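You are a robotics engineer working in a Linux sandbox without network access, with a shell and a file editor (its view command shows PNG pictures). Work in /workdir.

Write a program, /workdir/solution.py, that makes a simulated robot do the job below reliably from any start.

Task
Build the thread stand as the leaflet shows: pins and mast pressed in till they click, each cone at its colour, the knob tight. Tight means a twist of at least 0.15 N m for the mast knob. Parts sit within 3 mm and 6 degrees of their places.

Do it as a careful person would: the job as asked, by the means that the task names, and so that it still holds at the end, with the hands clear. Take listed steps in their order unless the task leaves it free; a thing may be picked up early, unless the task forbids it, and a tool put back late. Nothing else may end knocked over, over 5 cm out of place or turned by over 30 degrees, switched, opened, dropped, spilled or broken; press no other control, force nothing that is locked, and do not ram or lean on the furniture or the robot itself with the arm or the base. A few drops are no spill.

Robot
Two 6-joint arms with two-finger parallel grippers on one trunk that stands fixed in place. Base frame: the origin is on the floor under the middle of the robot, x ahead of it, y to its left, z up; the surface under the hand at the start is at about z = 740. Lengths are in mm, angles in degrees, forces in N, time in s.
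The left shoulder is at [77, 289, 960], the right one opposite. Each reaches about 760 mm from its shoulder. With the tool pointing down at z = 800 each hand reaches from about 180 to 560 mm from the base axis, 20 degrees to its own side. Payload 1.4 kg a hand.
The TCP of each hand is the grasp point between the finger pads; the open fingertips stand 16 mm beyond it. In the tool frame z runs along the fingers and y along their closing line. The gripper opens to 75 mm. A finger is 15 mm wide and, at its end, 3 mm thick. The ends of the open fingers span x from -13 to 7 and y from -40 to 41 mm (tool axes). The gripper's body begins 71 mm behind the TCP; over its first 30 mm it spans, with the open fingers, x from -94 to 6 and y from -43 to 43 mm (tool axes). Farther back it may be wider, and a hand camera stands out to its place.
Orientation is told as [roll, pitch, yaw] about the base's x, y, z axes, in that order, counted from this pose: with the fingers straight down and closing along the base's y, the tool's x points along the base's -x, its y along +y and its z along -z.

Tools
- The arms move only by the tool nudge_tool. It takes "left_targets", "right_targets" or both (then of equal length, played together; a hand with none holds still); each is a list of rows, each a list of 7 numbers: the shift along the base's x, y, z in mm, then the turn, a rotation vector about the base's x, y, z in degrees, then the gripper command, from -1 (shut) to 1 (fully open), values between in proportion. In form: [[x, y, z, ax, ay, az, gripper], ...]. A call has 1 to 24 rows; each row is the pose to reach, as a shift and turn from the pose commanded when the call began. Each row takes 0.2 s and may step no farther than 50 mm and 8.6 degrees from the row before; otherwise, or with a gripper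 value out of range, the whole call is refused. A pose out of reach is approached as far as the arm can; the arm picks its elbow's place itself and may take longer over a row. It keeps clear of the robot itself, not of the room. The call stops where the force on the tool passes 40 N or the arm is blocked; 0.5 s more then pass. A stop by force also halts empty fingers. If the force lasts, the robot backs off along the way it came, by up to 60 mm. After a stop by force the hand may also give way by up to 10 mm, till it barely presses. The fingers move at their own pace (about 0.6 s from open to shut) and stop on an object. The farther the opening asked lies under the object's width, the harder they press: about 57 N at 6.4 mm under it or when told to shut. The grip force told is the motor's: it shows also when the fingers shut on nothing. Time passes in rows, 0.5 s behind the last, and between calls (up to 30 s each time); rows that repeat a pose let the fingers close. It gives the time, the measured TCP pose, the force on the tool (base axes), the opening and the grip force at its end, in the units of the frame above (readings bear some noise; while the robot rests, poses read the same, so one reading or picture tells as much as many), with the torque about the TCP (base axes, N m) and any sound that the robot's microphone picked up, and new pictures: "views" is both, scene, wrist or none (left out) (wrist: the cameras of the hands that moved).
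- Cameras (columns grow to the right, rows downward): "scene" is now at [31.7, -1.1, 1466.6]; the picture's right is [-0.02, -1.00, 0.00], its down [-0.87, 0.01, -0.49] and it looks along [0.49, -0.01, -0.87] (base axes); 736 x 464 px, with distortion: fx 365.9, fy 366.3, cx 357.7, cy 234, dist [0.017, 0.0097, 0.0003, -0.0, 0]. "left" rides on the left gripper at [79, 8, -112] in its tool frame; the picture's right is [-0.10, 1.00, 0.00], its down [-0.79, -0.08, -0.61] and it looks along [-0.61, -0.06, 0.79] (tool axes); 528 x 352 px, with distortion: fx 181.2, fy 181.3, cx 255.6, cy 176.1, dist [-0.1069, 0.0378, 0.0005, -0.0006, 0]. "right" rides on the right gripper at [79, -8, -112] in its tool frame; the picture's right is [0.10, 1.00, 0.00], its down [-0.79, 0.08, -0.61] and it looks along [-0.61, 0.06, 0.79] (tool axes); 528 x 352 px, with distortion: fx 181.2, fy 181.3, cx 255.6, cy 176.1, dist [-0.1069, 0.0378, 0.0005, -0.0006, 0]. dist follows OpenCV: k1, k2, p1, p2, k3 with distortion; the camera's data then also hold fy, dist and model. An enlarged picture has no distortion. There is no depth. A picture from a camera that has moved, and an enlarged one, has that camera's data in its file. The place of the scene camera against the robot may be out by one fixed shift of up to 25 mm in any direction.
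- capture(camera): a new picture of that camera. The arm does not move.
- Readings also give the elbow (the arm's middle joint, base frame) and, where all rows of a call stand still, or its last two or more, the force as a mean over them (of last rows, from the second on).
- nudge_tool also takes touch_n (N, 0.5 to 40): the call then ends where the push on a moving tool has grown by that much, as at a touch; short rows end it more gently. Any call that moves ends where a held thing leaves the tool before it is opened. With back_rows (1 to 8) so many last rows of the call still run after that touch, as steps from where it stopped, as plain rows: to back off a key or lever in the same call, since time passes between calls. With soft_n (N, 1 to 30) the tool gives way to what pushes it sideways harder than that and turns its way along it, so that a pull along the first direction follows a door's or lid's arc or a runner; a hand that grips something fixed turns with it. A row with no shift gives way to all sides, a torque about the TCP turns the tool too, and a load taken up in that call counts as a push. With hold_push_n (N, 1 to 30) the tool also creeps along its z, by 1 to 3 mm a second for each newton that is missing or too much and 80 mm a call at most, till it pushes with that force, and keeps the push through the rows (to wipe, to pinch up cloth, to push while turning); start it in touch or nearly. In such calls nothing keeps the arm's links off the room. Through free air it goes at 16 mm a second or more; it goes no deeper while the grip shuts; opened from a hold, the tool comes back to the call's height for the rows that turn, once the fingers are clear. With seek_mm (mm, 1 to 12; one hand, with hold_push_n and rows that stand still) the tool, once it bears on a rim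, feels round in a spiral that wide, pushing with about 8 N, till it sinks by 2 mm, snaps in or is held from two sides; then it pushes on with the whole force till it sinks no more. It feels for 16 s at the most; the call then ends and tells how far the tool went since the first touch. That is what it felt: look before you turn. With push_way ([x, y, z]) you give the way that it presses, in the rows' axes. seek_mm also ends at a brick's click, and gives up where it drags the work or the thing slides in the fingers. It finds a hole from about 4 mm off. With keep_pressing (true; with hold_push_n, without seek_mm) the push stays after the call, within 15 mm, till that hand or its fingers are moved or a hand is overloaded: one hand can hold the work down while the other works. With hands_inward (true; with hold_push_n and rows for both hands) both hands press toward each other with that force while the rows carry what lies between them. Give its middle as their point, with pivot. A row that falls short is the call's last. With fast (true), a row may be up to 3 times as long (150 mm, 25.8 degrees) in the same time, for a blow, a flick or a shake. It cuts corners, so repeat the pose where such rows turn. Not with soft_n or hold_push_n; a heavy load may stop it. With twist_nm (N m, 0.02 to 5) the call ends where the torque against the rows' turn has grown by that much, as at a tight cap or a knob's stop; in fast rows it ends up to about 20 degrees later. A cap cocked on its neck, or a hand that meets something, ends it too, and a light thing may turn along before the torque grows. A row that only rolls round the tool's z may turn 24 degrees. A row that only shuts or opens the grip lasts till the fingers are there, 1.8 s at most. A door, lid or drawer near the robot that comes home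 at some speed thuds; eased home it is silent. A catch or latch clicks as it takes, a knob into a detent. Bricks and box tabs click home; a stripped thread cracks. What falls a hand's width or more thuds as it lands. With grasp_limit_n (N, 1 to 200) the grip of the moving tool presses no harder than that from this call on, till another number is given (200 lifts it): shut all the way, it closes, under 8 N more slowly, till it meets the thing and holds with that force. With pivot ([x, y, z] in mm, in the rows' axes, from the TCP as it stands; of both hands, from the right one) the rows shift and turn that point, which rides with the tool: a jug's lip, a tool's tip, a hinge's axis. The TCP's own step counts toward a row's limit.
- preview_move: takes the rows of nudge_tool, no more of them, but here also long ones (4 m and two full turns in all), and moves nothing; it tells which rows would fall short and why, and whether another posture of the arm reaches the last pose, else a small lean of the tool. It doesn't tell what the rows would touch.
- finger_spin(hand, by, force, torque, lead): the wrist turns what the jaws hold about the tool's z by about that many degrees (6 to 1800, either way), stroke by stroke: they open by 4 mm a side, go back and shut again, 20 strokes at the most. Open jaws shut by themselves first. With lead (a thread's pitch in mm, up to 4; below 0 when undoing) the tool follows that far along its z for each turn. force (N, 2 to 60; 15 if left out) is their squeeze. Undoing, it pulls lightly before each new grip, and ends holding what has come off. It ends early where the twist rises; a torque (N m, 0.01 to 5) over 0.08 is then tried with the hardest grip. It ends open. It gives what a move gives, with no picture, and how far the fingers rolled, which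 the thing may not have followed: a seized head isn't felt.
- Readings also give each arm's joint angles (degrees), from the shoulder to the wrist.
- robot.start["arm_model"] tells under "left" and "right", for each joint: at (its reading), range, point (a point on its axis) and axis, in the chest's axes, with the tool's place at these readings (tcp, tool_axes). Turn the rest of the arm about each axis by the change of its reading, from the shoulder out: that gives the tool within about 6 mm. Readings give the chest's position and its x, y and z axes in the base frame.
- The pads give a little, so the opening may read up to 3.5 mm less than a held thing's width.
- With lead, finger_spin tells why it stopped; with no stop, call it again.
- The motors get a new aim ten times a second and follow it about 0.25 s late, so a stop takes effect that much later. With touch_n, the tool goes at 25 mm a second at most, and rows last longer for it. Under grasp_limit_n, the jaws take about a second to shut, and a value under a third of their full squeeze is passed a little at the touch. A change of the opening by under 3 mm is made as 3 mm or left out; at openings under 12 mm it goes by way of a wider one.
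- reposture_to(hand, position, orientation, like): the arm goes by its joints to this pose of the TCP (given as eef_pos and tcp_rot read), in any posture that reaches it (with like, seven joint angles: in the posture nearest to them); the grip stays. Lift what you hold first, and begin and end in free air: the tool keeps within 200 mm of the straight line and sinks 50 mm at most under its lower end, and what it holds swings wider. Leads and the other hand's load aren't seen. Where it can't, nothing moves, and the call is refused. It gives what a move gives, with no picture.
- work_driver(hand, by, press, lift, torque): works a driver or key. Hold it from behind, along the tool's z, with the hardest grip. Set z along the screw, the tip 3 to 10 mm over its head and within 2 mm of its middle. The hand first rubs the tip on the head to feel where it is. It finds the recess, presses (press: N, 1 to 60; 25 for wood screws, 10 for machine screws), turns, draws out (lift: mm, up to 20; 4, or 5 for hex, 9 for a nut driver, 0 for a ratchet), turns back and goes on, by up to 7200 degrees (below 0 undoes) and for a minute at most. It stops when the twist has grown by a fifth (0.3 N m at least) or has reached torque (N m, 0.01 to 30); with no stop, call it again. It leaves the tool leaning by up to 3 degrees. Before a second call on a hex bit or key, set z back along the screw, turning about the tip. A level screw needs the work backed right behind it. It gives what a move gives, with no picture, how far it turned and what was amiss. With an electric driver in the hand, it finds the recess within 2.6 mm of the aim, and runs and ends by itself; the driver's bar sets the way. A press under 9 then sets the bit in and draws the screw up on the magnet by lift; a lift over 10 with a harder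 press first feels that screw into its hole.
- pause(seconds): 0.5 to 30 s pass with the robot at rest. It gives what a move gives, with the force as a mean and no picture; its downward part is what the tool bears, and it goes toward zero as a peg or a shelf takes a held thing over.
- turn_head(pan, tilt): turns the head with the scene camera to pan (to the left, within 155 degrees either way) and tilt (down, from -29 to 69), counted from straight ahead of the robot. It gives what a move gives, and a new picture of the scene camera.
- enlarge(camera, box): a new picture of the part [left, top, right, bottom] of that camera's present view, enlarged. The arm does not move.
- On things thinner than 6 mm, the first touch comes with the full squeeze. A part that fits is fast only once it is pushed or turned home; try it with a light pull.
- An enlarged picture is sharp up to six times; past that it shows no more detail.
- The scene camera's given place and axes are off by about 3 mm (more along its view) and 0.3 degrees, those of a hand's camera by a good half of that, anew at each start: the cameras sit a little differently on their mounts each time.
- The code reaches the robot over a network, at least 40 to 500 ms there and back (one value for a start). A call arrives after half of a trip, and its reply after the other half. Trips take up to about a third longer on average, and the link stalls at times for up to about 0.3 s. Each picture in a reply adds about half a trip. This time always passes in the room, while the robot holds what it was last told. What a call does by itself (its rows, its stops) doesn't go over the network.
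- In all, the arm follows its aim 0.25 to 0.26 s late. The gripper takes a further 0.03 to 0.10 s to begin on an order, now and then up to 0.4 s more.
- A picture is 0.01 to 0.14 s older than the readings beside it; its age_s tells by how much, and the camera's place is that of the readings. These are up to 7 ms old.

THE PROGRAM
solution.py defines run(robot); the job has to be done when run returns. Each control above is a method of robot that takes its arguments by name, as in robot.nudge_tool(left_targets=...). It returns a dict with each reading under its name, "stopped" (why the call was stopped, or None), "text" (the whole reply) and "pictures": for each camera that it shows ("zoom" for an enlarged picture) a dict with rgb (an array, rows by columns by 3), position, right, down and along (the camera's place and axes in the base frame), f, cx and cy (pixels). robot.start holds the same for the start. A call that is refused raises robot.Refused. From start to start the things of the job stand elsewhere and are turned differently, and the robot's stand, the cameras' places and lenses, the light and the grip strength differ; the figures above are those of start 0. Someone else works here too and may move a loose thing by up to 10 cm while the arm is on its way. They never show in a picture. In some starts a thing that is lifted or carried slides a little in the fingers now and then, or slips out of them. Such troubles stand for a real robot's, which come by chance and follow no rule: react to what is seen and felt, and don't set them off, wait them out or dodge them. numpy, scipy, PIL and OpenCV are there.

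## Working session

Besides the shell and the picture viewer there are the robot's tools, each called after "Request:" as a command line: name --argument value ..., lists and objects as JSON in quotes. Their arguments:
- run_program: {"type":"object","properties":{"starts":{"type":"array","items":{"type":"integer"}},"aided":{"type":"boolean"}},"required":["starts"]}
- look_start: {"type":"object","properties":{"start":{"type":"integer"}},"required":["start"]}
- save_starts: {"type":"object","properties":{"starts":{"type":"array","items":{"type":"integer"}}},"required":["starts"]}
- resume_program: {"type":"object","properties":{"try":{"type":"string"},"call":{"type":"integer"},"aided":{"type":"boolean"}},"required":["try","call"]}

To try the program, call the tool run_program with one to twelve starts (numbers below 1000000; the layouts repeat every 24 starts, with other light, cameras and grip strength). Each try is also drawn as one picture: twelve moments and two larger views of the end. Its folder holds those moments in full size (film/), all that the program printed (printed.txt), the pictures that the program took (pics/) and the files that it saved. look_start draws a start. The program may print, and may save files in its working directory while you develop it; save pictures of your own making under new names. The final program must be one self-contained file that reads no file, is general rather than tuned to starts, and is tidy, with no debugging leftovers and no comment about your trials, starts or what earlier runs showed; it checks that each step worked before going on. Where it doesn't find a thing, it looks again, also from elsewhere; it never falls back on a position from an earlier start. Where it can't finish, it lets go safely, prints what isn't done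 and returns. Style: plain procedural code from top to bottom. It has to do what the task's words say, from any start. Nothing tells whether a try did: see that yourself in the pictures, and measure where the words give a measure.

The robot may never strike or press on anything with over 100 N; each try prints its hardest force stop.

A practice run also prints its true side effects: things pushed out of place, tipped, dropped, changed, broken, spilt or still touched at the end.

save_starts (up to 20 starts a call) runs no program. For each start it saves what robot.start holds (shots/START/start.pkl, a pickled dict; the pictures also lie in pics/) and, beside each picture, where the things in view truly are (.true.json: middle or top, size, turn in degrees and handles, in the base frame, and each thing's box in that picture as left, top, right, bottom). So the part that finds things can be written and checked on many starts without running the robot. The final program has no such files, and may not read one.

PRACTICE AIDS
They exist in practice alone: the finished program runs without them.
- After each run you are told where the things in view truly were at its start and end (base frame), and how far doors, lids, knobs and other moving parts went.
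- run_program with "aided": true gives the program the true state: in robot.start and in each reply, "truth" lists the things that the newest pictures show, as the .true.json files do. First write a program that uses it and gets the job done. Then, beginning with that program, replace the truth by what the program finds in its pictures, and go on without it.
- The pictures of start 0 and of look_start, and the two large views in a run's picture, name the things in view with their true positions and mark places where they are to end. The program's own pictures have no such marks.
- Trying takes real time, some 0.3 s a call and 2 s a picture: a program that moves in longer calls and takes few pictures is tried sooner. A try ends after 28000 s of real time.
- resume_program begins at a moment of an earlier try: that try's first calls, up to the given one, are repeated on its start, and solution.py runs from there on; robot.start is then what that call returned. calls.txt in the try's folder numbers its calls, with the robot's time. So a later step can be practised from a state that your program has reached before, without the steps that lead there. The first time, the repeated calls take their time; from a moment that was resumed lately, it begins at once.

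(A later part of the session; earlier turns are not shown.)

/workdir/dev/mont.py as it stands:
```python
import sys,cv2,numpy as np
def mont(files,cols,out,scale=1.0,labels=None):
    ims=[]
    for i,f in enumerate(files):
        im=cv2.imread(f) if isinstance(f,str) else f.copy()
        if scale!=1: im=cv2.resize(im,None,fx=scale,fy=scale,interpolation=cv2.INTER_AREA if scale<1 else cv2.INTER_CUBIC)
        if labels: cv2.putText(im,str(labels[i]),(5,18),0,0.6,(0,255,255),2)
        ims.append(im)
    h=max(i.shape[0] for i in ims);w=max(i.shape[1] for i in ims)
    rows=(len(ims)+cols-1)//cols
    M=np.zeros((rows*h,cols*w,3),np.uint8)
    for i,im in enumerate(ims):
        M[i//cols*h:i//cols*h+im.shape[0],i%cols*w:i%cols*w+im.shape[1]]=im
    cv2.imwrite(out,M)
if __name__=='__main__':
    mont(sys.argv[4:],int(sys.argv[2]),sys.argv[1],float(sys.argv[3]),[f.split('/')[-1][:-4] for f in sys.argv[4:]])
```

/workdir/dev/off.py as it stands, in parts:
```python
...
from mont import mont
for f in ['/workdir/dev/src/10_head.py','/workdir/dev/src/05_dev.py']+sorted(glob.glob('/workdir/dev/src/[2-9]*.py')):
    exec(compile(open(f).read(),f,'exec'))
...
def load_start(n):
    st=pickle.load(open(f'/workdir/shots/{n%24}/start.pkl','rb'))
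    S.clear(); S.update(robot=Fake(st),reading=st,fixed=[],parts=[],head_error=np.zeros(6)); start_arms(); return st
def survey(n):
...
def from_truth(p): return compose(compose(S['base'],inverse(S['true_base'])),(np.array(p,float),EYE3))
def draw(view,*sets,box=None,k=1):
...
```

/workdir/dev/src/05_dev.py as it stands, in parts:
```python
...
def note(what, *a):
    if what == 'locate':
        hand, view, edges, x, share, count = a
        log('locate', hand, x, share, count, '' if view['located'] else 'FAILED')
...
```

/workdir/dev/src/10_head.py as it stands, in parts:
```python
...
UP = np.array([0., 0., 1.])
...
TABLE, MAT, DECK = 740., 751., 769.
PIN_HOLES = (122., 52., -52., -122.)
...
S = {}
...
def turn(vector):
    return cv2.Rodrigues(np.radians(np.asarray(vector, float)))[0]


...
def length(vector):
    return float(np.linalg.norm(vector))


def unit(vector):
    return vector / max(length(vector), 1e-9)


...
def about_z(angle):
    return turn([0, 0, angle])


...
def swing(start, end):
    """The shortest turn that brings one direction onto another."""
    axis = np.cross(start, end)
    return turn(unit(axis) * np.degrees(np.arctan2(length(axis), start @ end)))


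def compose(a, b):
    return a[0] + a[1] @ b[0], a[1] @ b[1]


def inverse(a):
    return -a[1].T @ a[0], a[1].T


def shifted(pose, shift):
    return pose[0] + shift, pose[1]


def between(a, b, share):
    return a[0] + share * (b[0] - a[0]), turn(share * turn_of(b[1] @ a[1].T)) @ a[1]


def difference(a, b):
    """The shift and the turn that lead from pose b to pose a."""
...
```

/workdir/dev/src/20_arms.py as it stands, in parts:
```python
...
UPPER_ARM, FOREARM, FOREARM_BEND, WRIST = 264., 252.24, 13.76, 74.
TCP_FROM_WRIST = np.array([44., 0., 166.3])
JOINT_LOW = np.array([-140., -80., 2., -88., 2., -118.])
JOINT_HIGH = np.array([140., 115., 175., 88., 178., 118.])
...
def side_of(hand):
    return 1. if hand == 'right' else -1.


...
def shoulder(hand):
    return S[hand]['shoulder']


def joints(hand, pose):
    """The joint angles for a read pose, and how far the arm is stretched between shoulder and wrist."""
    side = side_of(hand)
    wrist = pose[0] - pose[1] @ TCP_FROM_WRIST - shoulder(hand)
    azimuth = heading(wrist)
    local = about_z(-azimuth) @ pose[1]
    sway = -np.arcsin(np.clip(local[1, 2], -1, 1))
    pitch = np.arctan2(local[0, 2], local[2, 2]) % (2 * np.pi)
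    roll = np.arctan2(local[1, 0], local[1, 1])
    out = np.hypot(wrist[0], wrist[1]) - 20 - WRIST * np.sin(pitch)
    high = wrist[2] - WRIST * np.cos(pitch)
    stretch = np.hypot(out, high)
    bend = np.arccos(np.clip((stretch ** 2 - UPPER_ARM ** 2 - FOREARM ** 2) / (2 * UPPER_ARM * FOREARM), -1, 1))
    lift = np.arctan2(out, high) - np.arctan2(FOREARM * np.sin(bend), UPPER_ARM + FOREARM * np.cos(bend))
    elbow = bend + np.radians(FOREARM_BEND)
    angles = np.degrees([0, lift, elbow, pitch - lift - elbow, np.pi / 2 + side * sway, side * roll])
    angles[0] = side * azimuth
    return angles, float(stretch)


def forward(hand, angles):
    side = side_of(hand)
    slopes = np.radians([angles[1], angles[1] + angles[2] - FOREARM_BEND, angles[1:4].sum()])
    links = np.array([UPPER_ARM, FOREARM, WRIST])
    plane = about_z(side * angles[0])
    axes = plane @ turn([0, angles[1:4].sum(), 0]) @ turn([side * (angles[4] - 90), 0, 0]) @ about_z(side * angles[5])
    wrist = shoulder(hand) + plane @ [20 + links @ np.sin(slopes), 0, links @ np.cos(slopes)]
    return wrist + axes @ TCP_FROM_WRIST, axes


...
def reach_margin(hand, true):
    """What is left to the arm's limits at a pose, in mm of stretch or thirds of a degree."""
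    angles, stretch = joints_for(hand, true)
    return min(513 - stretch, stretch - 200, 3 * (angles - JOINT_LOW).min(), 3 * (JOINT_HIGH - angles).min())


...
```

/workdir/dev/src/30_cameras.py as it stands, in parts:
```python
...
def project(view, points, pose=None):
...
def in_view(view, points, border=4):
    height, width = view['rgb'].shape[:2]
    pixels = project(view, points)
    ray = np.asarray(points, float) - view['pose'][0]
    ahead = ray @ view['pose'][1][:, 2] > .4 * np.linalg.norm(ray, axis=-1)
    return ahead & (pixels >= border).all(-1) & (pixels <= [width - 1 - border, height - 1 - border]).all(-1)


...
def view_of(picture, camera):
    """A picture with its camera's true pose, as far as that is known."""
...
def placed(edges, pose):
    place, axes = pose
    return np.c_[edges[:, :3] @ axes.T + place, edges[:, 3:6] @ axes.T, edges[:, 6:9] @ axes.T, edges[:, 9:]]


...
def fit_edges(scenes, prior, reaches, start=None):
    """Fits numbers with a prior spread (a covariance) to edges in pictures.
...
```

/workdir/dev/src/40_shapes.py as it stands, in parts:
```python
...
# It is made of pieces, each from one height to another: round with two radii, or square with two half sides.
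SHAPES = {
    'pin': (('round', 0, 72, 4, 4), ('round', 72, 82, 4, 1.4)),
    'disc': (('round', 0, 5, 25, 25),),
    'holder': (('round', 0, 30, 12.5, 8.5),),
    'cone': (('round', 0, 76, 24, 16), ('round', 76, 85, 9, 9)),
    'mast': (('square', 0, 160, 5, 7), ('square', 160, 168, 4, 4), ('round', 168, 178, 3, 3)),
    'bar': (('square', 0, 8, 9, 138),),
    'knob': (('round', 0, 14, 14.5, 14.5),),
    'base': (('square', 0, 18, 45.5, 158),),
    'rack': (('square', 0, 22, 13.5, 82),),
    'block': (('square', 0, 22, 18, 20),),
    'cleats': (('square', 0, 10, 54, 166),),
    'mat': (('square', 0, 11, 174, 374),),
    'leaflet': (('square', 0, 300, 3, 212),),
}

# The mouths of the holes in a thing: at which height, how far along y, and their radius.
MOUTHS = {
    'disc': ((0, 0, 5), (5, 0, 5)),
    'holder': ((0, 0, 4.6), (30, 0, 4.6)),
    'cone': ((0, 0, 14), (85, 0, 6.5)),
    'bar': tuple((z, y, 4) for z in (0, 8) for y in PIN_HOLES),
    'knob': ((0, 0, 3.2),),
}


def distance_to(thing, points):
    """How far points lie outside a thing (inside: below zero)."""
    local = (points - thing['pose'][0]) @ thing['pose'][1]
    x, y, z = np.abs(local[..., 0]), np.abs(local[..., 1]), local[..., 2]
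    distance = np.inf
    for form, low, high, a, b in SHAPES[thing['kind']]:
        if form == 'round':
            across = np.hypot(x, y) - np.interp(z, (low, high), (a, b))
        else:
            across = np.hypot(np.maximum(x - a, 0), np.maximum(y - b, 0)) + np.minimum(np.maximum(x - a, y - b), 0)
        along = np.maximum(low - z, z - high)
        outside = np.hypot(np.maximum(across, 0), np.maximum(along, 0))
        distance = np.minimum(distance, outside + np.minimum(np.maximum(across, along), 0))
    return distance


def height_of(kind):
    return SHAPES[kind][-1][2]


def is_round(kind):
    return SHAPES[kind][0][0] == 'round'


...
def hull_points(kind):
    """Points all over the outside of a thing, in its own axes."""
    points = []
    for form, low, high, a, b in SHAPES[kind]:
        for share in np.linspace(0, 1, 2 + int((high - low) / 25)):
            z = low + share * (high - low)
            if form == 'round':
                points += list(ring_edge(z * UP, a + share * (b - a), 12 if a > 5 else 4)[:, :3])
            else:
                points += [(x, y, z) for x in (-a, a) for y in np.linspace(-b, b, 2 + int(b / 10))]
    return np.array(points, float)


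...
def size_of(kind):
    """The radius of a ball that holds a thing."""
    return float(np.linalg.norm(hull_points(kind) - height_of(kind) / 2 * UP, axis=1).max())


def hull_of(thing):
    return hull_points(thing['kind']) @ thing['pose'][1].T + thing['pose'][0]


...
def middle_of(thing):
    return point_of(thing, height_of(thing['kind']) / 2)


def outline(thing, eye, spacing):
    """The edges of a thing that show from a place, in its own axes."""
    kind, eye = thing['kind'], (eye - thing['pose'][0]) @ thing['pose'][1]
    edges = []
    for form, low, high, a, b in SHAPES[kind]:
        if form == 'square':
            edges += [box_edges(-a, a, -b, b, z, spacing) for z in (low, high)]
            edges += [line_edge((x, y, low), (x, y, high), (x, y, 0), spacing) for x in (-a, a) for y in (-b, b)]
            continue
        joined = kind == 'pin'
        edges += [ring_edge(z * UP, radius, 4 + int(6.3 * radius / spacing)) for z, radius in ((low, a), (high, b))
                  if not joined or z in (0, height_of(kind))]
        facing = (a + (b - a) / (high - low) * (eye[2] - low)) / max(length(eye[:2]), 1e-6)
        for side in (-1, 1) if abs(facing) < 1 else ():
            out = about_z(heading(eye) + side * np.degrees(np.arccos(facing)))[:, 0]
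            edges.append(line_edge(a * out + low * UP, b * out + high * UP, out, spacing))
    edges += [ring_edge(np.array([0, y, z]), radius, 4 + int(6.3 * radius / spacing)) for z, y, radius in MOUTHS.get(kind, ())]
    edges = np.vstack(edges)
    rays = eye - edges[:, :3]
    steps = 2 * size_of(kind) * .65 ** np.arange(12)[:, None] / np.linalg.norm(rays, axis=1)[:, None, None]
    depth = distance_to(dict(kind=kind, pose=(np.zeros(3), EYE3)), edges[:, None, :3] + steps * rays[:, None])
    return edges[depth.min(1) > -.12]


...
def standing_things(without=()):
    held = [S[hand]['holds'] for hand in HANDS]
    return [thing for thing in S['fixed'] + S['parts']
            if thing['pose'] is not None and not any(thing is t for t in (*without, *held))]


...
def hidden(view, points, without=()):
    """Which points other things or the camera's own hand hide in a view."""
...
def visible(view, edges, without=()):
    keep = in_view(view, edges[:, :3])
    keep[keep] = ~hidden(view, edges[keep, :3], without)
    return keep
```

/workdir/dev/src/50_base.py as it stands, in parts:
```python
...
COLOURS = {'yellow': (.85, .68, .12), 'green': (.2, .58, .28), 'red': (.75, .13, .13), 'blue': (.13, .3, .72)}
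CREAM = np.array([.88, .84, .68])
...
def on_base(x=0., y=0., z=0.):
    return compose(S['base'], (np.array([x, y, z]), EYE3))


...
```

View /workdir/dev/a.png

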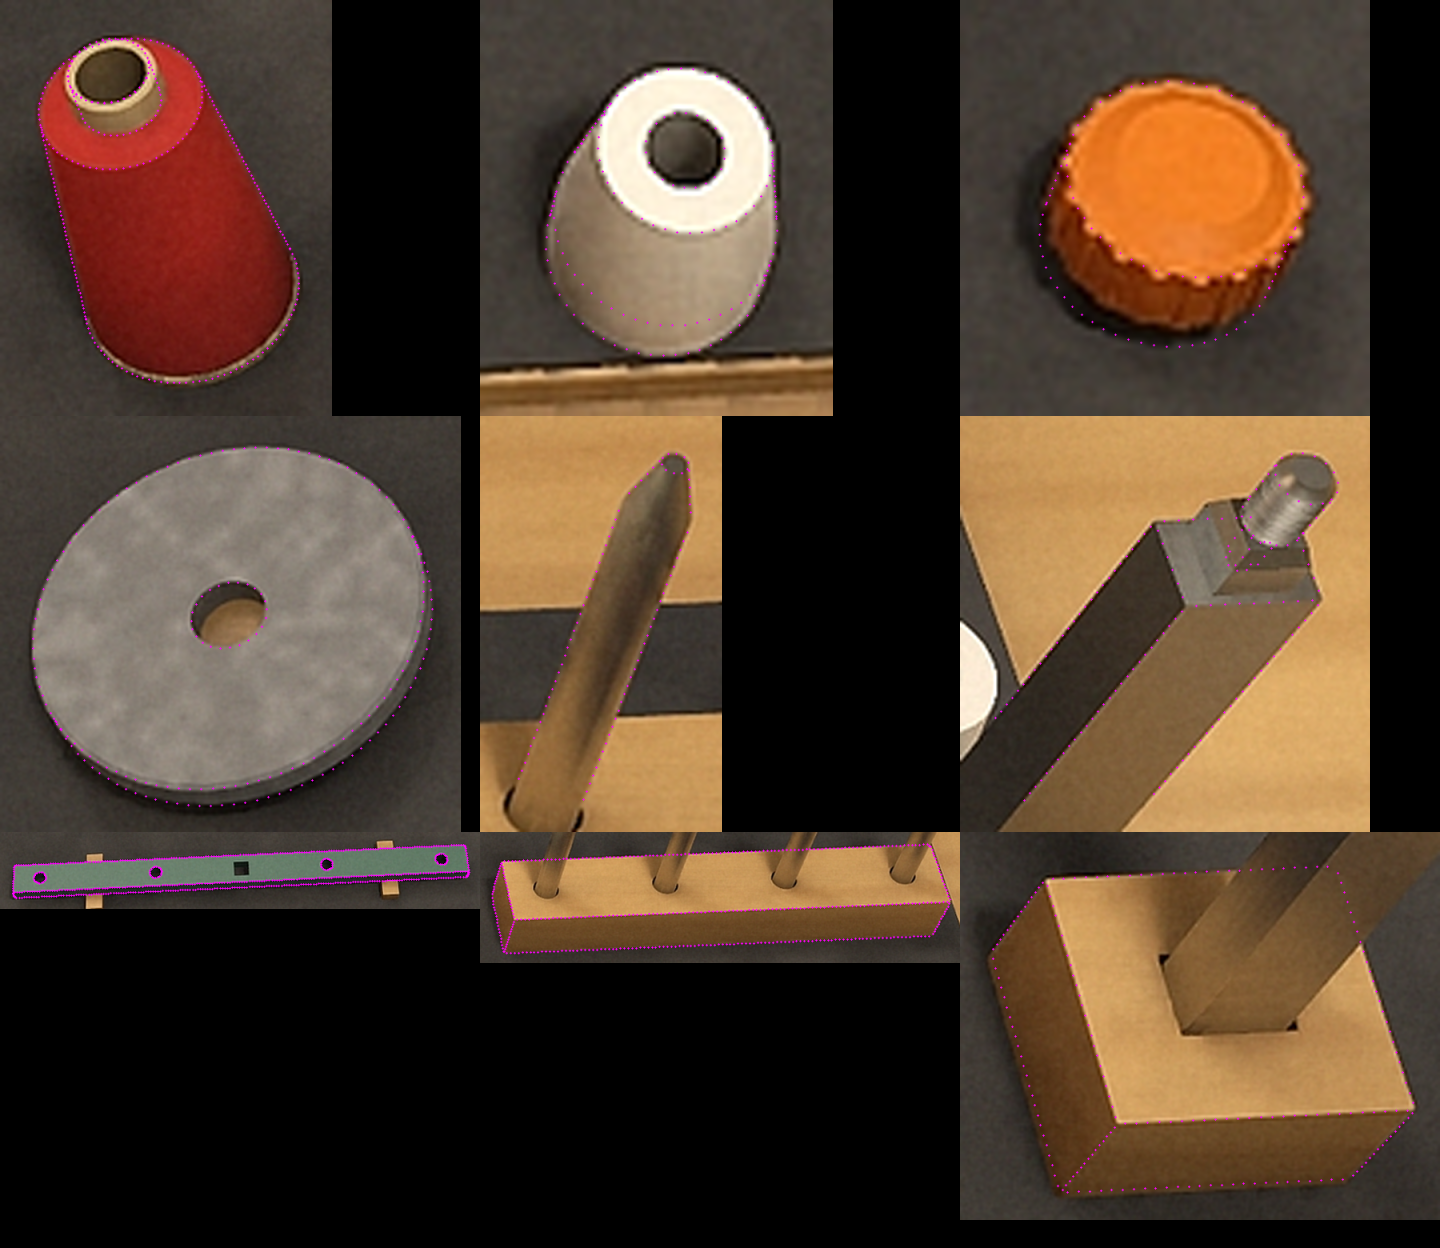

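```bash
cd /workdir/dev; python3 - <<'E'
p='src/40_shapes.py'; s=open(p).read()
a=s.index("SHAPES = {"); b=s.index("def distance_to")
s=s[:a]+'''SHAPES = {
    'pin': (('round', 0, 74, 4, 4), ('round', 74, 82, 4, 1.5)),
    'disc': (('round', 0, 4.8, 24.8, 24.8),),
    'holder': (('round', 0, 9.5, 12.5, 12.5), ('round', 9.5, 30.2, 12.5, 9.5)),
    'cone': (('round', 0, 75.5, 24.2, 17.2), ('round', 75.5, 86, 9, 8.5)),
    'mast': (('square', 0, 160.3, 5, 7), ('square', 160.3, 165, 4, 4), ('round', 165, 176.5, 3, 3)),
    'bar': (('square', 0, 8, 9, 138),),
    'knob': (('round', 0, 12, 12.6, 12.6),),
    'base': (('square', 0, 18, 45.5, 158),),
    'rack': (('square', 0, 20.4, 14, 82),),
    'block': (('square', 0, 23, 18, 20),),
    'cleats': (('square', 0, 10, 54, 166),),
    'mat': (('square', 0, 11, 174, 374),),
    'leaflet': (('square', 0, 300, 3, 212),),
}

# The mouths of the holes in a thing: at which height, how far along y, and their radius.
MOUTHS = {
    'disc': ((0, 0, 4.8), (4.8, 0, 4.8)),
    'holder': ((0, 0, 4.4), (30.2, 0, 4.4)),
    'cone': ((0, 0, 14), (86, 0, 6.8)),
    'bar': tuple((z, y, 3.6) for z in (0, 8) for y in PIN_HOLES),
    'knob': ((0, 0, 3.2),),
}


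'''+s[b:]
s=s.replace("""        joined = kind == 'pin'
""","").replace("if not joined or z in (0, height_of(kind))]","if kind == 'cone' or z in (0, height_of(kind))]")
open(p,'w').write(s)
E
cat > d3.py <<'E'
from off import *
import json
np.set_printoptions(precision=2)
def hsv(c): return cv2.cvtColor(np.float32(c).reshape(1,1,3),cv2.COLOR_RGB2HSV).ravel()
R={}
for n in range(24):
    st=load_start(n); T=json.load(open(glob.glob(f'/workdir/shots/{n}/pics/*scene.true.json')[0]))['things']
    v=view_of(st['pictures']['scene'],'scene'); b=[t for t in T if t['name']=='thread guide bar']
    if not b: continue
    o=np.array([b[0]['centre'][0]+170,b[0]['centre'][1]-10,769.])
    im=v['image']
    px=project(v,o+np.array([[x,y,0] for x in (-20,10,25) for y in range(-140,141,20)])).round().astype(int)
    c=im[px[:,1],px[:,0]]; cream=np.median(c[np.argsort(-c.sum(1))[:15]],0)
    px=project(v,o+np.array([[x,y,-18] for x in (-100,-120,-210) for y in range(-140,141,20)])).round().astype(int); mat=np.median(im[px[:,1],px[:,0]],0)
    px=project(v,o+np.array([[x,y,-29] for x in (140,200,260) for y in range(-500,-300,20)])).round().astype(int); wood=np.median(im[px[:,1],px[:,0]],0)
    print(n,'cream',cream,'mat',mat,hsv(mat),'wood',wood,hsv(wood),hsv(wood/cream*CREAM))
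E
python3 d3.py
```

```text
0 cream [0.82 0.74 0.61] mat [0.24 0.22 0.21] [13.5   0.11  0.24] wood [0.67 0.51 0.31] [32.48  0.53  0.67] [36.74  0.52  0.72]
1 cream [1.   1.   0.88] mat [0.34 0.33 0.33] [17.83  0.04  0.34] wood [0.88 0.71 0.47] [35.63  0.47  0.88] [34.51  0.54  0.78]
2 cream [0.86 0.85 0.74] mat [0.24 0.24 0.25] [232.14   0.05   0.25] wood [0.72 0.61 0.42] [37.98  0.42  0.72] [37.4   0.48  0.74]
3 cream [0.87 0.8  0.66] mat [0.24 0.22 0.2 ] [23.34  0.13  0.24] wood [0.27 0.22 0.19] [27.84  0.3   0.27] [32.88  0.28  0.27]
4 cream [0.92 0.84 0.66] mat [0.23 0.2  0.18] [25.99  0.19  0.23] wood [0.49 0.43 0.32] [39.47  0.36  0.49] [44.57  0.3   0.47]
5 cream [0.91 0.85 0.69] mat [0.25 0.24 0.23] [36.01  0.11  0.25] wood [0.74 0.58 0.35] [34.74  0.52  0.74] [36.33  0.51  0.72]
6 cream [0.78 0.7  0.55] mat [0.19 0.18 0.16] [31.34  0.19  0.19] wood [0.6  0.43 0.25] [31.54  0.59  0.6 ] [34.17  0.55  0.68]
7 cream [0.95 0.9  0.78] mat [0.29 0.28 0.29] [314.04   0.03   0.29] wood [0.17 0.15 0.13] [29.11  0.26  0.17] [35.89  0.31  0.16]
8 cream [0.94 0.85 0.68] mat [0.27 0.24 0.22] [29.02  0.18  0.27] wood [0.73 0.56 0.34] [33.61  0.54  0.73] [36.53  0.5   0.68]
9 cream [0.98 0.92 0.72] mat [0.3  0.26 0.23] [30.52  0.24  0.3 ] wood [0.18 0.15 0.11] [32.68  0.38  0.18] [32.18  0.35  0.16]
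10 cream [0.89 0.85 0.7 ] mat [0.27 0.26 0.24] [39.71  0.12  0.27] wood [0.6  0.47 0.29] [36.14  0.52  0.6 ] [36.08  0.52  0.59]
11 cream [0.98 0.88 0.72] mat [0.28 0.25 0.23] [24.88  0.18  0.28] wood [0.22 0.17 0.14] [26.1   0.35  0.22] [31.52  0.32  0.19]
12 cream [1.   0.97 0.79] mat [0.32 0.3  0.28] [34.33  0.12  0.32] wood [0.26 0.24 0.21] [33.72  0.22  0.26] [31.38  0.23  0.23]
13 cream [1.   0.94 0.81] mat [0.28 0.24 0.23] [20.3   0.17  0.28] wood [0.8  0.59 0.37] [31.24  0.54  0.8 ] [33.21  0.56  0.71]
14 cream [1.   1.   0.84] mat [0.34 0.31 0.28] [28.44  0.17  0.34] wood [0.95 0.74 0.46] [33.89  0.52  0.95] [31.98  0.56  0.84]
15 cream [0.89 0.83 0.68] mat [0.25 0.23 0.22] [22.23  0.1   0.25] wood [0.15 0.13 0.11] [29.9   0.27  0.15] [33.91  0.27  0.15]
16 cream [0.91 0.85 0.72] mat [0.27 0.26 0.26] [2.68 0.05 0.27] wood [0.76 0.6  0.4 ] [33.39  0.48  0.76] [35.8   0.49  0.74]
17 cream [0.82 0.76 0.6 ] mat [0.23 0.22 0.2 ] [38.75  0.14  0.23] wood [0.68 0.53 0.32] [35.22  0.54  0.68] [36.22  0.51  0.74]
18 cream [0.9  0.85 0.71] mat [0.28 0.25 0.23] [25.78  0.16  0.28] wood [0.77 0.59 0.36] [34.01  0.53  0.77] [34.63  0.54  0.75]
19 cream [0.91 0.84 0.68] mat [0.26 0.24 0.23] [23.68  0.11  0.26] wood [0.78 0.6  0.37] [33.21  0.52  0.78] [35.59  0.5   0.75]
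20 cream [0.92 0.8  0.66] mat [0.28 0.26 0.25] [13.37  0.13  0.28] wood [0.18 0.15 0.13] [26.99  0.3   0.18] [40.44  0.25  0.17]
21 cream [0.98 0.99 0.85] mat [0.34 0.32 0.3 ] [33.08  0.1   0.34] wood [0.27 0.22 0.18] [27.79  0.32  0.27] [26.51  0.39  0.24]
22 cream [0.88 0.84 0.73] mat [0.24 0.23 0.24] [289.34   0.02   0.24] wood [0.73 0.59 0.39] [34.93  0.47  0.73] [36.56  0.51  0.73]
23 cream [0.89 0.82 0.69] mat [0.25 0.23 0.23] [12.64  0.07  0.25] wood [0.76 0.59 0.38] [33.14  0.5   0.76] [36.4   0.51  0.75]
```

```bash
cd /workdir/dev; cat > d4.py <<'E'
from off import *
np.set_printoptions(precision=2)
ims=[]
for n in (1,4,7,13,14,20):
    d,vs,whole=survey(n)
    pts=np.array([on_base(x,y,-18)[0] for x in range(-230,100,20) for y in range(-360,361,20)])
    px=project(whole,pts).round().astype(int); mat=np.median(whole['image'][px[:,1],px[:,0]],0)
    out={}
    def add(name,v,pix):
        h=cv2.cvtColor((v['image'][pix]/mat*.25).astype(np.float32)[None],cv2.COLOR_RGB2HSV)[0]; h[:,0]=(h[:,0]+40)%360-40
        out.setdefault(name,[]).append(h)
    def sil(v,th):
        m=np.zeros(v['image'].shape[:2],np.uint8); cv2.fillConvexPoly(m,cv2.convexHull(project(v,hull_of(th)).round().astype(np.int32)),1); return cv2.erode(m,np.ones((5,5)))>0
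    things=[]
    for t in d['truth']:
        k={'disc':'disc','holder':'holder','cone':'cone','bar':'bar','pin':'pin'}[t['name'].split()[-1]]
        if t['tilt']>5: continue
        things.append((t['name'].split()[0] if k=='cone' else k,dict(kind=k,pose=from_truth([*t['centre'][:2],t['foot_top_z'][0]]))))
    things+=[('mast',dict(kind='mast',pose=on_base(-190,-310,-18))),('wood',dict(kind='disc',pose=on_base(-100,430,-29))),('wood',dict(kind='disc',pose=on_base(170,-330,-29))),('rack',dict(kind='rack',pose=on_base(55,-280,-18))),('base',dict(kind='disc',pose=on_base(5,85,0))),('cloth',dict(kind='disc',pose=on_base(40,-560,-10)))]
    for name,th in things:
        for v in vs[:6]:
            if in_view(v,hull_of(th)).all() and sil(v,th).any(): add(name,v,sil(v,th)); break
    if n in(1,4,20):
      print(n,mat)
      for k,h in sorted(out.items()):
        h=np.vstack(h); print('  ',k.ljust(7),'H',np.percentile(h[:,0],[10,50,90]).round(0),'S',np.percentile(h[:,1],[10,50,90]),'V',np.percentile(h[:,2],[10,50,90]))
    for v in vs[:6]:
        im=(v['image']/mat*.25).astype(np.float32); h=cv2.cvtColor(im,cv2.COLOR_RGB2HSV); m=(h[...,0]>10)&(h[...,0]<32)&(h[...,1]>.68)
        if m.sum()>300: print('   knob',np.percentile(h[m],[10,50,90],axis=0).T.ravel(),m.sum())
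E
python3 d4.py
```

```text
1 [0.34 0.33 0.32]
   bar     H [158. 164. 167.] S [0.2  0.24 0.29] V [0.14 0.46 0.5 ]
   base    H [84. 87. 90.] S [0.09 0.1  0.11] V [0.76 0.77 0.77]
   blue    H [ 50. 219. 220.] S [0.42 0.69 0.73] V [0.28 0.38 0.59]
   disc    H [197. 206. 212.] S [0.05 0.06 0.06] V [0.47 0.51 0.54]
   holder  H [ 50. 102. 199.] S [0.02 0.04 0.08] V [0.34 0.55 0.77]
   mast    H [22. 34. 39.] S [0.18 0.43 0.51] V [0.24 0.29 0.47]
   pin     H [33. 36. 43.] S [0.2  0.4  0.51] V [0.26 0.37 0.63]
   rack    H [33. 36. 38.] S [0.42 0.46 0.57] V [0.31 0.55 0.66]
   red     H [ 2.  3. 35.] S [0.45 0.77 0.79] V [0.31 0.41 0.61]
   wood    H [35. 36. 38.] S [0.35 0.36 0.44] V [0.6  0.72 0.73]
   yellow  H [42. 45. 49.] S [0.48 0.85 0.88] V [0.35 0.5  0.7 ]
   knob [23.48 28.49 30.83  0.7   0.79  0.88  0.19  0.64  0.73] 1778
4 [0.28 0.25 0.22]
   bar     H [156. 169. 173.] S [0.23 0.25 0.32] V [0.17 0.48 0.51]
   base    H [53. 56. 60.] S [0.1  0.11 0.12] V [0.82 0.83 0.83]
   cloth   H [35. 43. 46.] S [0.61 0.71 0.91] V [0.24 0.65 0.73]
   disc    H [209. 218. 227.] S [0.05 0.07 0.08] V [0.49 0.52 0.56]
   green   H [ 54. 124. 129.] S [0.41 0.56 0.59] V [0.23 0.31 0.5 ]
   holder  H [ 31.  43. 206.] S [0.03 0.08 0.16] V [0.35 0.54 0.96]
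   mast    H [29. 35. 39.] S [0.1  0.4  0.49] V [0.17 0.34 0.52]
   pin     H [30. 34. 37.] S [0.29 0.44 0.53] V [0.25 0.36 0.68]
   rack    H [33. 35. 37.] S [0.43 0.47 0.58] V [0.35 0.61 0.72]
   red     H [ 2.  3. 32.] S [0.45 0.78 0.81] V [0.33 0.45 0.67]
   wood    H [35. 36. 38.] S [0.42 0.43 0.45] V [0.7  0.72 0.73]
   yellow  H [41. 46. 49.] S [0.51 0.87 0.9 ] V [0.46 0.57 0.76]
   knob [19.29 23.11 27.62  0.71  0.84  0.94  0.16  0.39  0.62] 332
   knob [21.74 28.06 30.15  0.73  0.81  0.9   0.17  0.77  0.85] 1574
   knob [20.11 27.32 28.93  0.71  0.8   0.89  0.28  0.76  0.85] 1609
   knob [21.04 27.82 29.91  0.73  0.81  0.92  0.16  0.65  0.85] 1920
   knob [22.34 28.21 28.82  0.72  0.77  0.89  0.35  0.76  0.79] 1310
   knob [22.38 28.19 28.98  0.72  0.77  0.92  0.17  0.74  0.79] 1444
   knob [29.01 30.89 31.69  0.69  0.72  0.79  0.18  0.23  0.25] 442
   knob [21.88 28.32 28.83  0.74  0.77  0.87  0.3   0.79  0.85] 1598
   knob [21.38 28.31 28.84  0.75  0.79  0.94  0.14  0.78  0.85] 1823
   knob [18.82 22.29 23.67  0.69  0.77  0.84  0.27  0.48  0.62] 373
   knob [30.44 31.44 31.91  0.68  0.7   0.73  0.26  0.27  0.29] 318
   knob [24.92 28.92 30.92  0.69  0.78  0.84  0.39  0.64  0.71] 836
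20 [0.28 0.25 0.24]
   bar     H [160. 168. 171.] S [0.24 0.27 0.32] V [0.12 0.47 0.53]
   base    H [64. 68. 72.] S [0.11 0.12 0.13] V [0.81 0.83 0.85]
   blue    H [ 52. 219. 221.] S [0.43 0.68 0.75] V [0.25 0.35 0.63]
   disc    H [163. 191. 204.] S [0.02 0.04 0.06] V [0.52 0.55 0.59]
   green   H [ 58. 119. 127.] S [0.44 0.57 0.6 ] V [0.2  0.27 0.55]
   holder  H [ 44.  59. 175.] S [0.04 0.08 0.16] V [0.26 0.55 0.9 ]
   mast    H [34. 37. 46.] S [0.15 0.31 0.5 ] V [0.27 0.33 0.55]
   pin     H [33. 36. 42.] S [0.22 0.41 0.52] V [0.24 0.37 0.62]
   rack    H [33. 36. 39.] S [0.42 0.47 0.6 ] V [0.26 0.54 0.66]
   red     H [ 1.  3. 36.] S [0.47 0.79 0.81] V [0.24 0.37 0.72]
   wood    H [38. 39. 40.] S [0.38 0.39 0.42] V [0.63 0.82 0.84]
   yellow  H [41. 45. 51.] S [0.5  0.87 0.9 ] V [0.34 0.45 0.79]
   knob [29.47 30.61 31.66  0.7   0.74  0.78  0.28  0.3   0.32] 904
   knob [24.13 30.66 31.79  0.69  0.73  0.81  0.27  0.3   0.68] 932
   knob [23.6  28.84 31.52  0.69  0.78  0.88  0.23  0.6   0.82] 1850
   knob [11.54 21.6  23.99  0.69  0.76  0.83  0.21  0.41  0.59] 316
   knob [21.69 27.77 29.31  0.72  0.8   0.89  0.31  0.7   0.82] 1469
```

```bash
cd /workdir/dev; python3 - <<'E'
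p='src/10_head.py'; s=open(p).read()
s=s.replace('''def compose(a, b):
    return a[0] + a[1] @ b[0], a[1] @ b[1]


def inverse(a):
    return -a[1].T @ a[0], a[1].T
''','''def compose(a, b):
    """A pose is a place and three axes; both may be stacks of many."""
    return a[0] + (a[1] @ np.asarray(b[0], float)[..., None])[..., 0], a[1] @ b[1]


def inverse(a):
    back = np.swapaxes(a[1], -1, -2)
    return -(back @ a[0][..., None])[..., 0], back


def stacked(poses):
    return np.array([pose[0] for pose in poses]), np.array([pose[1] for pose in poses])


def raised(pose, height):
    return pose[0] + height * UP, pose[1]
''')
open(p,'w').write(s)

p='src/20_arms.py'; s=open(p).read()
a=s.index('def joints(hand'); b=s.index('def forward(')
s=s[:a]+'''def joints(hand, pose):
    """The joint angles for a read pose, and how far the arm is stretched between shoulder and wrist."""
    side = side_of(hand)
    x, y, z = np.moveaxis(pose[0] - pose[1] @ TCP_FROM_WRIST - shoulder(hand), -1, 0)
    azimuth = np.arctan2(y, x)
    ahead, left, up = np.moveaxis(pose[1], (-2, -1), (0, 1))
    outward = np.cos(azimuth) * ahead + np.sin(azimuth) * left
    across = np.cos(azimuth) * left - np.sin(azimuth) * ahead
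    sway = -np.arcsin(np.clip(across[2], -1, 1))
    pitch = np.arctan2(outward[2], up[2]) % (2 * np.pi)
    roll = np.arctan2(across[0], across[1])
    out, high = np.hypot(x, y) - 20 - WRIST * np.sin(pitch), z - WRIST * np.cos(pitch)
    stretch = np.hypot(out, high)
    bend = np.arccos(np.clip((stretch ** 2 - UPPER_ARM ** 2 - FOREARM ** 2) / (2 * UPPER_ARM * FOREARM), -1, 1))
    lift = np.arctan2(out, high) - np.arctan2(FOREARM * np.sin(bend), UPPER_ARM + FOREARM * np.cos(bend))
    elbow = bend + np.radians(FOREARM_BEND)
    angles = [side * azimuth, lift, elbow, pitch - lift - elbow, np.pi / 2 + side * sway, side * roll]
    return np.degrees(np.stack(angles, -1)), stretch


'''+s[b:]
s=s.replace('''    return min(513 - stretch, stretch - 200, 3 * (angles - JOINT_LOW).min(), 3 * (JOINT_HIGH - angles).min())
''','''    angular = 3 * np.minimum(angles - JOINT_LOW, JOINT_HIGH - angles).min(-1)
    return np.minimum(np.minimum(512 - stretch, stretch - 170), angular)
''')
open(p,'w').write(s)

p='src/40_shapes.py'; s=open(p).read()
s=s.replace("12 if a > 5 else 4)","16 if a > 5 else 8)")
open(p,'w').write(s)
E
cat > src/60_parts.py <<'E'

# ---------------------------------------------------------------- finding the parts

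# Hue, saturation and brightness, each from .. to, where the mat counts as a grey of .25.
TINTS = {
    'yellow': (38, 62, .68, 1, .15, 9), 'green': (95, 148, .4, 1, .1, 9), 'red': (-15, 13, .55, 1, .12, 9),
    'blue': (200, 240, .45, 1, .12, 9), 'knob': (14, 33, .66, 1, .3, 9), 'bar': (142, 195, .13, .45, .12, 9),
    'disc': (-40, 320, 0, .17, .37, .7), 'holder': (-40, 320, 0, .27, .31, 9), 'pin': (-40, 320, 0, .62, .08, .75),
    'mast': (-40, 320, 0, .62, .08, .75), 'rack': (26, 46, .3, .75, .16, 9), 'block': (26, 46, .3, .75, .16, 9),
}

# The ways in which a thing can rest, as turns from upright.
STANDING, HEADSTAND = (0, 0, 0), (180, 0, 0)
RESTS = {
    'pin': (STANDING, (0, 90, 0)), 'disc': (STANDING,), 'holder': (STANDING, (0, 98.2, 0), HEADSTAND),
    'cone': (STANDING, (0, 95.3, 0)), 'mast': (STANDING, (0, 90, 0), (69.28, 69.28, 69.28)), 'bar': (STANDING,),
    'knob': (STANDING, HEADSTAND, (0, 90, 0)), 'rack': (STANDING,), 'block': (STANDING,),
}
STEEL = ('pin', 'mast')
PEDESTAL = 8.


def tint_of(thing):
    return thing.get('colour', thing['kind'])


def on_mat(points, margin=0.):
    x, y, _ = np.moveaxis((points - S['base'][0]) @ S['base'][1], -1, 0)
    return (np.abs(x + 70.15) < 174.15 - margin) & (np.abs(y) < 374 - margin)


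def ground(points):
    """The height of what lies under points: the base, the mat or the table."""
    x, y, _ = np.moveaxis((points - S['base'][0]) @ S['base'][1], -1, 0)
    return np.where((np.abs(x + 9.5) < 45.5) & (np.abs(y) < 158), DECK, np.where(on_mat(points), MAT, TABLE))


def resting_pose(kind, axes, spot):
    """The pose of a thing with its middle over a spot and its lowest point as high as that."""
    middle = axes[:, 2] * height_of(kind) / 2
    return spot - [middle[0], middle[1], (hull_points(kind) @ axes[2]).min()], axes


def is_upright(thing):
    return thing['pose'][1][2, 2] > .9


def sample(image, view, points):
    pixels = project(view, points).astype(np.float32).reshape(-1, points.shape[-2], 2)
    values = [cv2.remap(image, pixels[k:k + 30000], None, cv2.INTER_LINEAR) for k in range(0, len(pixels), 30000)]
    return np.concatenate(values).reshape(points.shape[:-1] + image.shape[2:])


def balance(view):
    """Takes the mat's colour as this camera's grey."""
    spots = np.array([on_base(x, y, MAT - DECK)[0] for x in range(-230, 100, 15) for y in range(-360, 361, 15)])
    spots = spots[in_view(view, spots)]
    spots = spots[~hidden(view, spots)]
    if len(spots) > 60:
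        S['grey'][view['camera']] = np.median(sample(view['image'], view, spots), 0)


def tint_map(view, tint):
    if 'hsv' not in view:
        view['even'] = (view['image'] * .25 / S['grey'][view['camera']]).astype(np.float32)
        view['hsv'] = cv2.cvtColor(view['even'], cv2.COLOR_RGB2HSV)
        view['hsv'][..., 0] = (view['hsv'][..., 0] + 40) % 360 - 40
    return ((view['hsv'] >= TINTS[tint][::2]) & (view['hsv'] <= TINTS[tint][1::2])).all(2).astype(np.float32)


def silhouette(thing, eye, count):
    """Points round a thing as it shows from a place, and the way out of it at each."""
    points = hull_of(thing)
    sight = unit(middle_of(thing) - eye)
    local = (points - eye) @ swing(-UP, sight)
    flat = -1000 * local[:, :2] / local[:, 2:]
    ring = cv2.convexHull(flat.astype(np.float32), returnPoints=False).ravel()
    ring = np.r_[ring, ring[0]]
    way = np.r_[0, np.cumsum(np.linalg.norm(np.diff(flat[ring], axis=0), axis=1))]
    at = np.interp((np.arange(count) + .5) / count * way[-1], way, np.arange(len(ring)))
    start, end = points[ring[at.astype(int)]], points[ring[at.astype(int) + 1]]
    rim = start + (at % 1)[:, None] * (end - start)
    out = np.cross(end - start, sight)
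    out *= (np.sign(((rim - middle_of(thing)) * out).sum(1)) / np.linalg.norm(out, axis=1))[:, None]
    return rim, out


def likeness(view, tinted, kind, rim, out, step):
    """How well each point of a silhouette fits: the thing's tint inside, and something else outside."""
    inner, outer = sample(tinted, view, rim - step * out), sample(tinted, view, rim + step * out)
    change = sample(view['even'], view, rim - step * out) - sample(view['even'], view, rim + step * out)
    edge = np.minimum(np.linalg.norm(change, axis=-1) / .12, 1)
    return inner * edge if kind in STEEL else inner * (.2 + .5 * edge + .3 * (1 - outer))


def evidence(view, thing):
    """How well a view bears a thing's pose out, from 0 to 1; None where too little of it shows."""
    rim, out = silhouette(thing, view['pose'][0], 60)
    keep = in_view(view, rim, 3)
    keep[keep] = ~hidden(view, rim[keep] - 1.5 * out[keep], [thing])
    if keep.sum() < 16:
        return None
    step = max(1., 1.3 * length(middle_of(thing) - view['pose'][0]) / view['f'])
    return float(likeness(view, tint_map(view, tint_of(thing)), thing['kind'], rim[keep], out[keep], step).mean())


def fit_thing(thing, views, spread, reach):
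    """Fits a thing's pose to the first view and, allowing for a small shift of each, to the others.

    The spread is that of its place and turn along the room's axes, the reach that of the search in mm.
    Returns the thing as fitted and the share of its outline that lies on edges.
    """
    kind, pose = thing['kind'], thing['pose']
    middle, axis = middle_of(thing), pose[1][:, 2]
    scale = min(length(middle - view['pose'][0]) / view['f'] for view in views)

    def outcome(x):
        turned = turn(x[3:6] - (x[3:6] @ axis) * axis * is_round(kind))
        return middle + x[:3] + turned @ (pose[0] - middle), turned @ pose[1]

    def scenes(x):
        shifts = np.r_[0, 0, 0, x[6:]].reshape(-1, 3)
        return [(view, placed(edges, outcome(x)), shifted(view['pose'], shift))
                for view, edges, shift in zip(views, models, shifts)]

    prior = np.diag(np.r_[spread, [1.] * (3 * len(views) - 3)] ** 2)
    x, share = None, 0.
    for reaches in (np.geomspace(max(reach / scale, 2.5), 2.5, 5), (2.5, 1.5)):
        now = thing if x is None else dict(thing, pose=outcome(x))
        models = [outline(now, view['pose'][0], max(1.5, 2 * scale, size_of(kind) / 20)) for view in views]
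        models = [edges[visible(view, placed(edges, now['pose']), [thing])] for view, edges in zip(views, models)]
        x, _, share, _ = fit_edges(scenes, prior, reaches, x)
    return dict(thing, pose=outcome(x)), share


def resting_spread(thing, shift):
    turns = not (is_round(thing['kind']) and abs(thing['pose'][1][2, 2]) > .9)
    return np.array([shift, shift, .2, .3, .3, 60 * shift / size_of(thing['kind']) if turns else .1])


def unexplained(view, thing):
    """Marks the pixels that show neither the leaflet nor one of the other parts."""
    mask = np.ones(view['rgb'].shape[:2], np.float32)
    for known in standing_things([thing]):
        if known['kind'] not in ('mat', 'cleats', 'base', 'rack', 'block') and in_view(view, hull_of(known), -200).all():
            cv2.fillConvexPoly(mask, cv2.convexHull(project(view, hull_of(known)).round().astype(np.int32)), 0)
    return mask


def resting_axes(kind, rest, fixed_turn):
    if fixed_turn or (is_round(kind) and rest in (STANDING, HEADSTAND)):
        return [S['base'][1] @ turn(rest)]
    return [about_z(yaw) @ turn(rest) for yaw in np.arange(0, 180 if rest == STANDING else 360, min(250 / size_of(kind), 15))]


def candidates(view, thing, rests, lift=0.):
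    """The likeliest poses of a thing in a view, best first and well apart."""
    kind, eye = thing['kind'], view['pose'][0]
    tinted = tint_map(view, tint_of(thing)) * unexplained(view, thing)
    blur = lambda image: cv2.GaussianBlur(image, (0, 0), 3 * view['f'] / length(S['base'][0] - eye))
    near = blur(tinted)
    if kind in STEEL:
        near = near * (blur(np.abs(view['even'] - blur(view['even'])).sum(2)) > .03)
    x, y = np.meshgrid(np.arange(-340, 300, 2.5), np.arange(-560, 560, 2.5))
    spots = np.stack([x.ravel(), y.ravel(), 0 * x.ravel()], 1) @ S['base'][1].T + S['base'][0]
    found = []
    for rest in rests:
        socketed = kind in STEEL and rest == STANDING
        built_in = kind in ('rack', 'block')
        spots[:, 2] = MAT if socketed or built_in else ground(spots) + lift * on_mat(spots)
        middle = middle_of(dict(kind=kind, pose=resting_pose(kind, turn(rest), np.zeros(3))))
        keep = in_view(view, spots + middle) & (on_mat(spots) | (not socketed and not built_in))
        keep[keep] = sample(near, view, (spots[keep] + middle)[:, None])[:, 0] > .3 if keep.any() else False
        cells = (x.ravel() // 110 * 100 + y.ravel() // 110)[keep]
        for cell in np.unique(cells):
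            here = spots[keep][cells == cell]
            for axes in resting_axes(kind, rest, socketed or built_in):
                model = dict(kind=kind, pose=resting_pose(kind, axes, here.mean(0)))
                rim, out = silhouette(model, eye, 36)
                scores = likeness(view, tinted, kind, rim + (here - here.mean(0))[:, None], out, 2.).mean(1)
                for _ in range(3 if socketed else 1):
                    best = scores.argmax()
                    found.append((scores[best], rest, resting_pose(kind, axes, here[best])))
                    scores[np.linalg.norm(here - here[best], axis=1) < 20] = 0
    chosen = []
    for score, rest, pose in sorted(found, key=lambda entry: -entry[0]):
        if score > .3 and not any(rest == r and length(pose[0] - p[0]) < 15 for r, p in chosen):
            chosen.append((rest, pose))
    return [pose for _, pose in chosen[:6]]


def search(view, thing, rests=None, lift=0.):
    """Looks for a thing all over a view; tells whether it was found."""
    best = (.55, None)
    for pose in candidates(view, thing, rests or RESTS[thing['kind']], lift):
        thing['pose'] = pose
        fitted, share = fit_thing(thing, [view], resting_spread(thing, 3.), 4.)
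        thing['pose'] = fitted['pose']
        score = (evidence(view, thing) or 0) + .4 * (share - .7)
        note('candidate', thing, score, share)  #DEV
        if score > best[0]:
            best = (score, fitted['pose'])
    thing['pose'] = best[1]
    thing['score'] = best[0]  #DEV
    return best[1] is not None
E
cat > d5.py <<'E'
from off import *
import time
for n in map(int,sys.argv[1:]):
    d,vs,whole=survey(n); S['grey']={}; balance(whole)
    S['fixed'].append(dict(kind='leaflet',pose=compose(on_base(171,-44,-29),(np.zeros(3),turn([0,12,0])))))
    S['parts']=[dict(kind='cone',colour=c,pose=None) for c in COLOURS]+[dict(kind=k,pose=None) for k in ['knob','bar']+['disc']*4+['rack','block','mast']+['pin']*4+['holder']*4]
    T=[(t,from_truth(t['centre'])[0]) for t in d['truth']]; E=[]
    for p in S['parts']:
        t0=time.time(); k=p['kind']
        ok=search(whole,p,(STANDING,) if k in STEEL else None,PEDESTAL if k in('disc','bar') else 0)
        if not ok: print(n,k,'LOST'); continue
        m=middle_of(p); t,c=min(T,key=lambda e:length(e[1]-m))
        print(n,tint_of(p),round(p['score'],2),round(time.time()-t0,1),'s',(m-c) if k in t['name'] else m-S['base'][0],round(np.degrees(np.arccos(p['pose'][1][2,2]))),t['tilt'] if k in t['name'] else '')
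        E.append(placed(outline(p,whole['pose'][0],5),p['pose']))
    E.append(placed(outline(S['fixed'][-1],whole['pose'][0],10),S['fixed'][-1]['pose']))
    im=draw(whole,np.vstack(E),k=2.4); cv2.imwrite('a.png',im[:900,200:1600])
E
python3 d5.py 4
```

```text
4 yellow 0.73 1.0 s [1.4 1.2 1. ] 0 0
4 green 0.64 0.5 s [ 24.7  15.  -22.2] 95 0
4 red 0.79 0.5 s [1. 1. 1.] 0 0
4 cone LOST
4 knob 0.94 0.2 s [ -54.3 -217.6  -12. ] 0 
4 bar 0.95 0.7 s [ 1.   0.7 -0. ] 0 0
4 disc 1.12 0.1 s [1.1 1.2 0.4] 0 0
4 disc 1.12 0.1 s [1.3 1.2 0.4] 0 0
4 disc 1.09 0.1 s [1.2 1.2 0.4] 0 0
4 disc 1.09 0.1 s [1.4 1.1 0.4] 0 0
4 rack 0.96 0.2 s [  54.7 -279.7   -7.8] 0 
4 block 0.97 0.2 s [-190.2 -309.7   -6.5] 0 
4 mast 0.95 0.3 s [-190.9 -308.5   70.3] 0 
4 pin 0.96 0.2 s [ 4.8 -1.  -0. ] 0 0
4 pin 0.96 0.2 s [ 5.1 -1.7 -0. ] 0 0
4 pin 0.93 0.2 s [  2.3 -44.8   0. ] 0 0
4 pin 0.9 0.2 s [ 4.1 -0.1 -0. ] 0 0
4 holder 1.11 1.5 s [0.9 0.3 0.1] 0 0
4 holder 1.09 1.6 s [1.  0.1 0.1] 0 0
4 holder 1.09 1.5 s [0.9 0.3 0.1] 0 0
4 holder 0.93 1.4 s [0.5 0.8 0.4] 98 98
```

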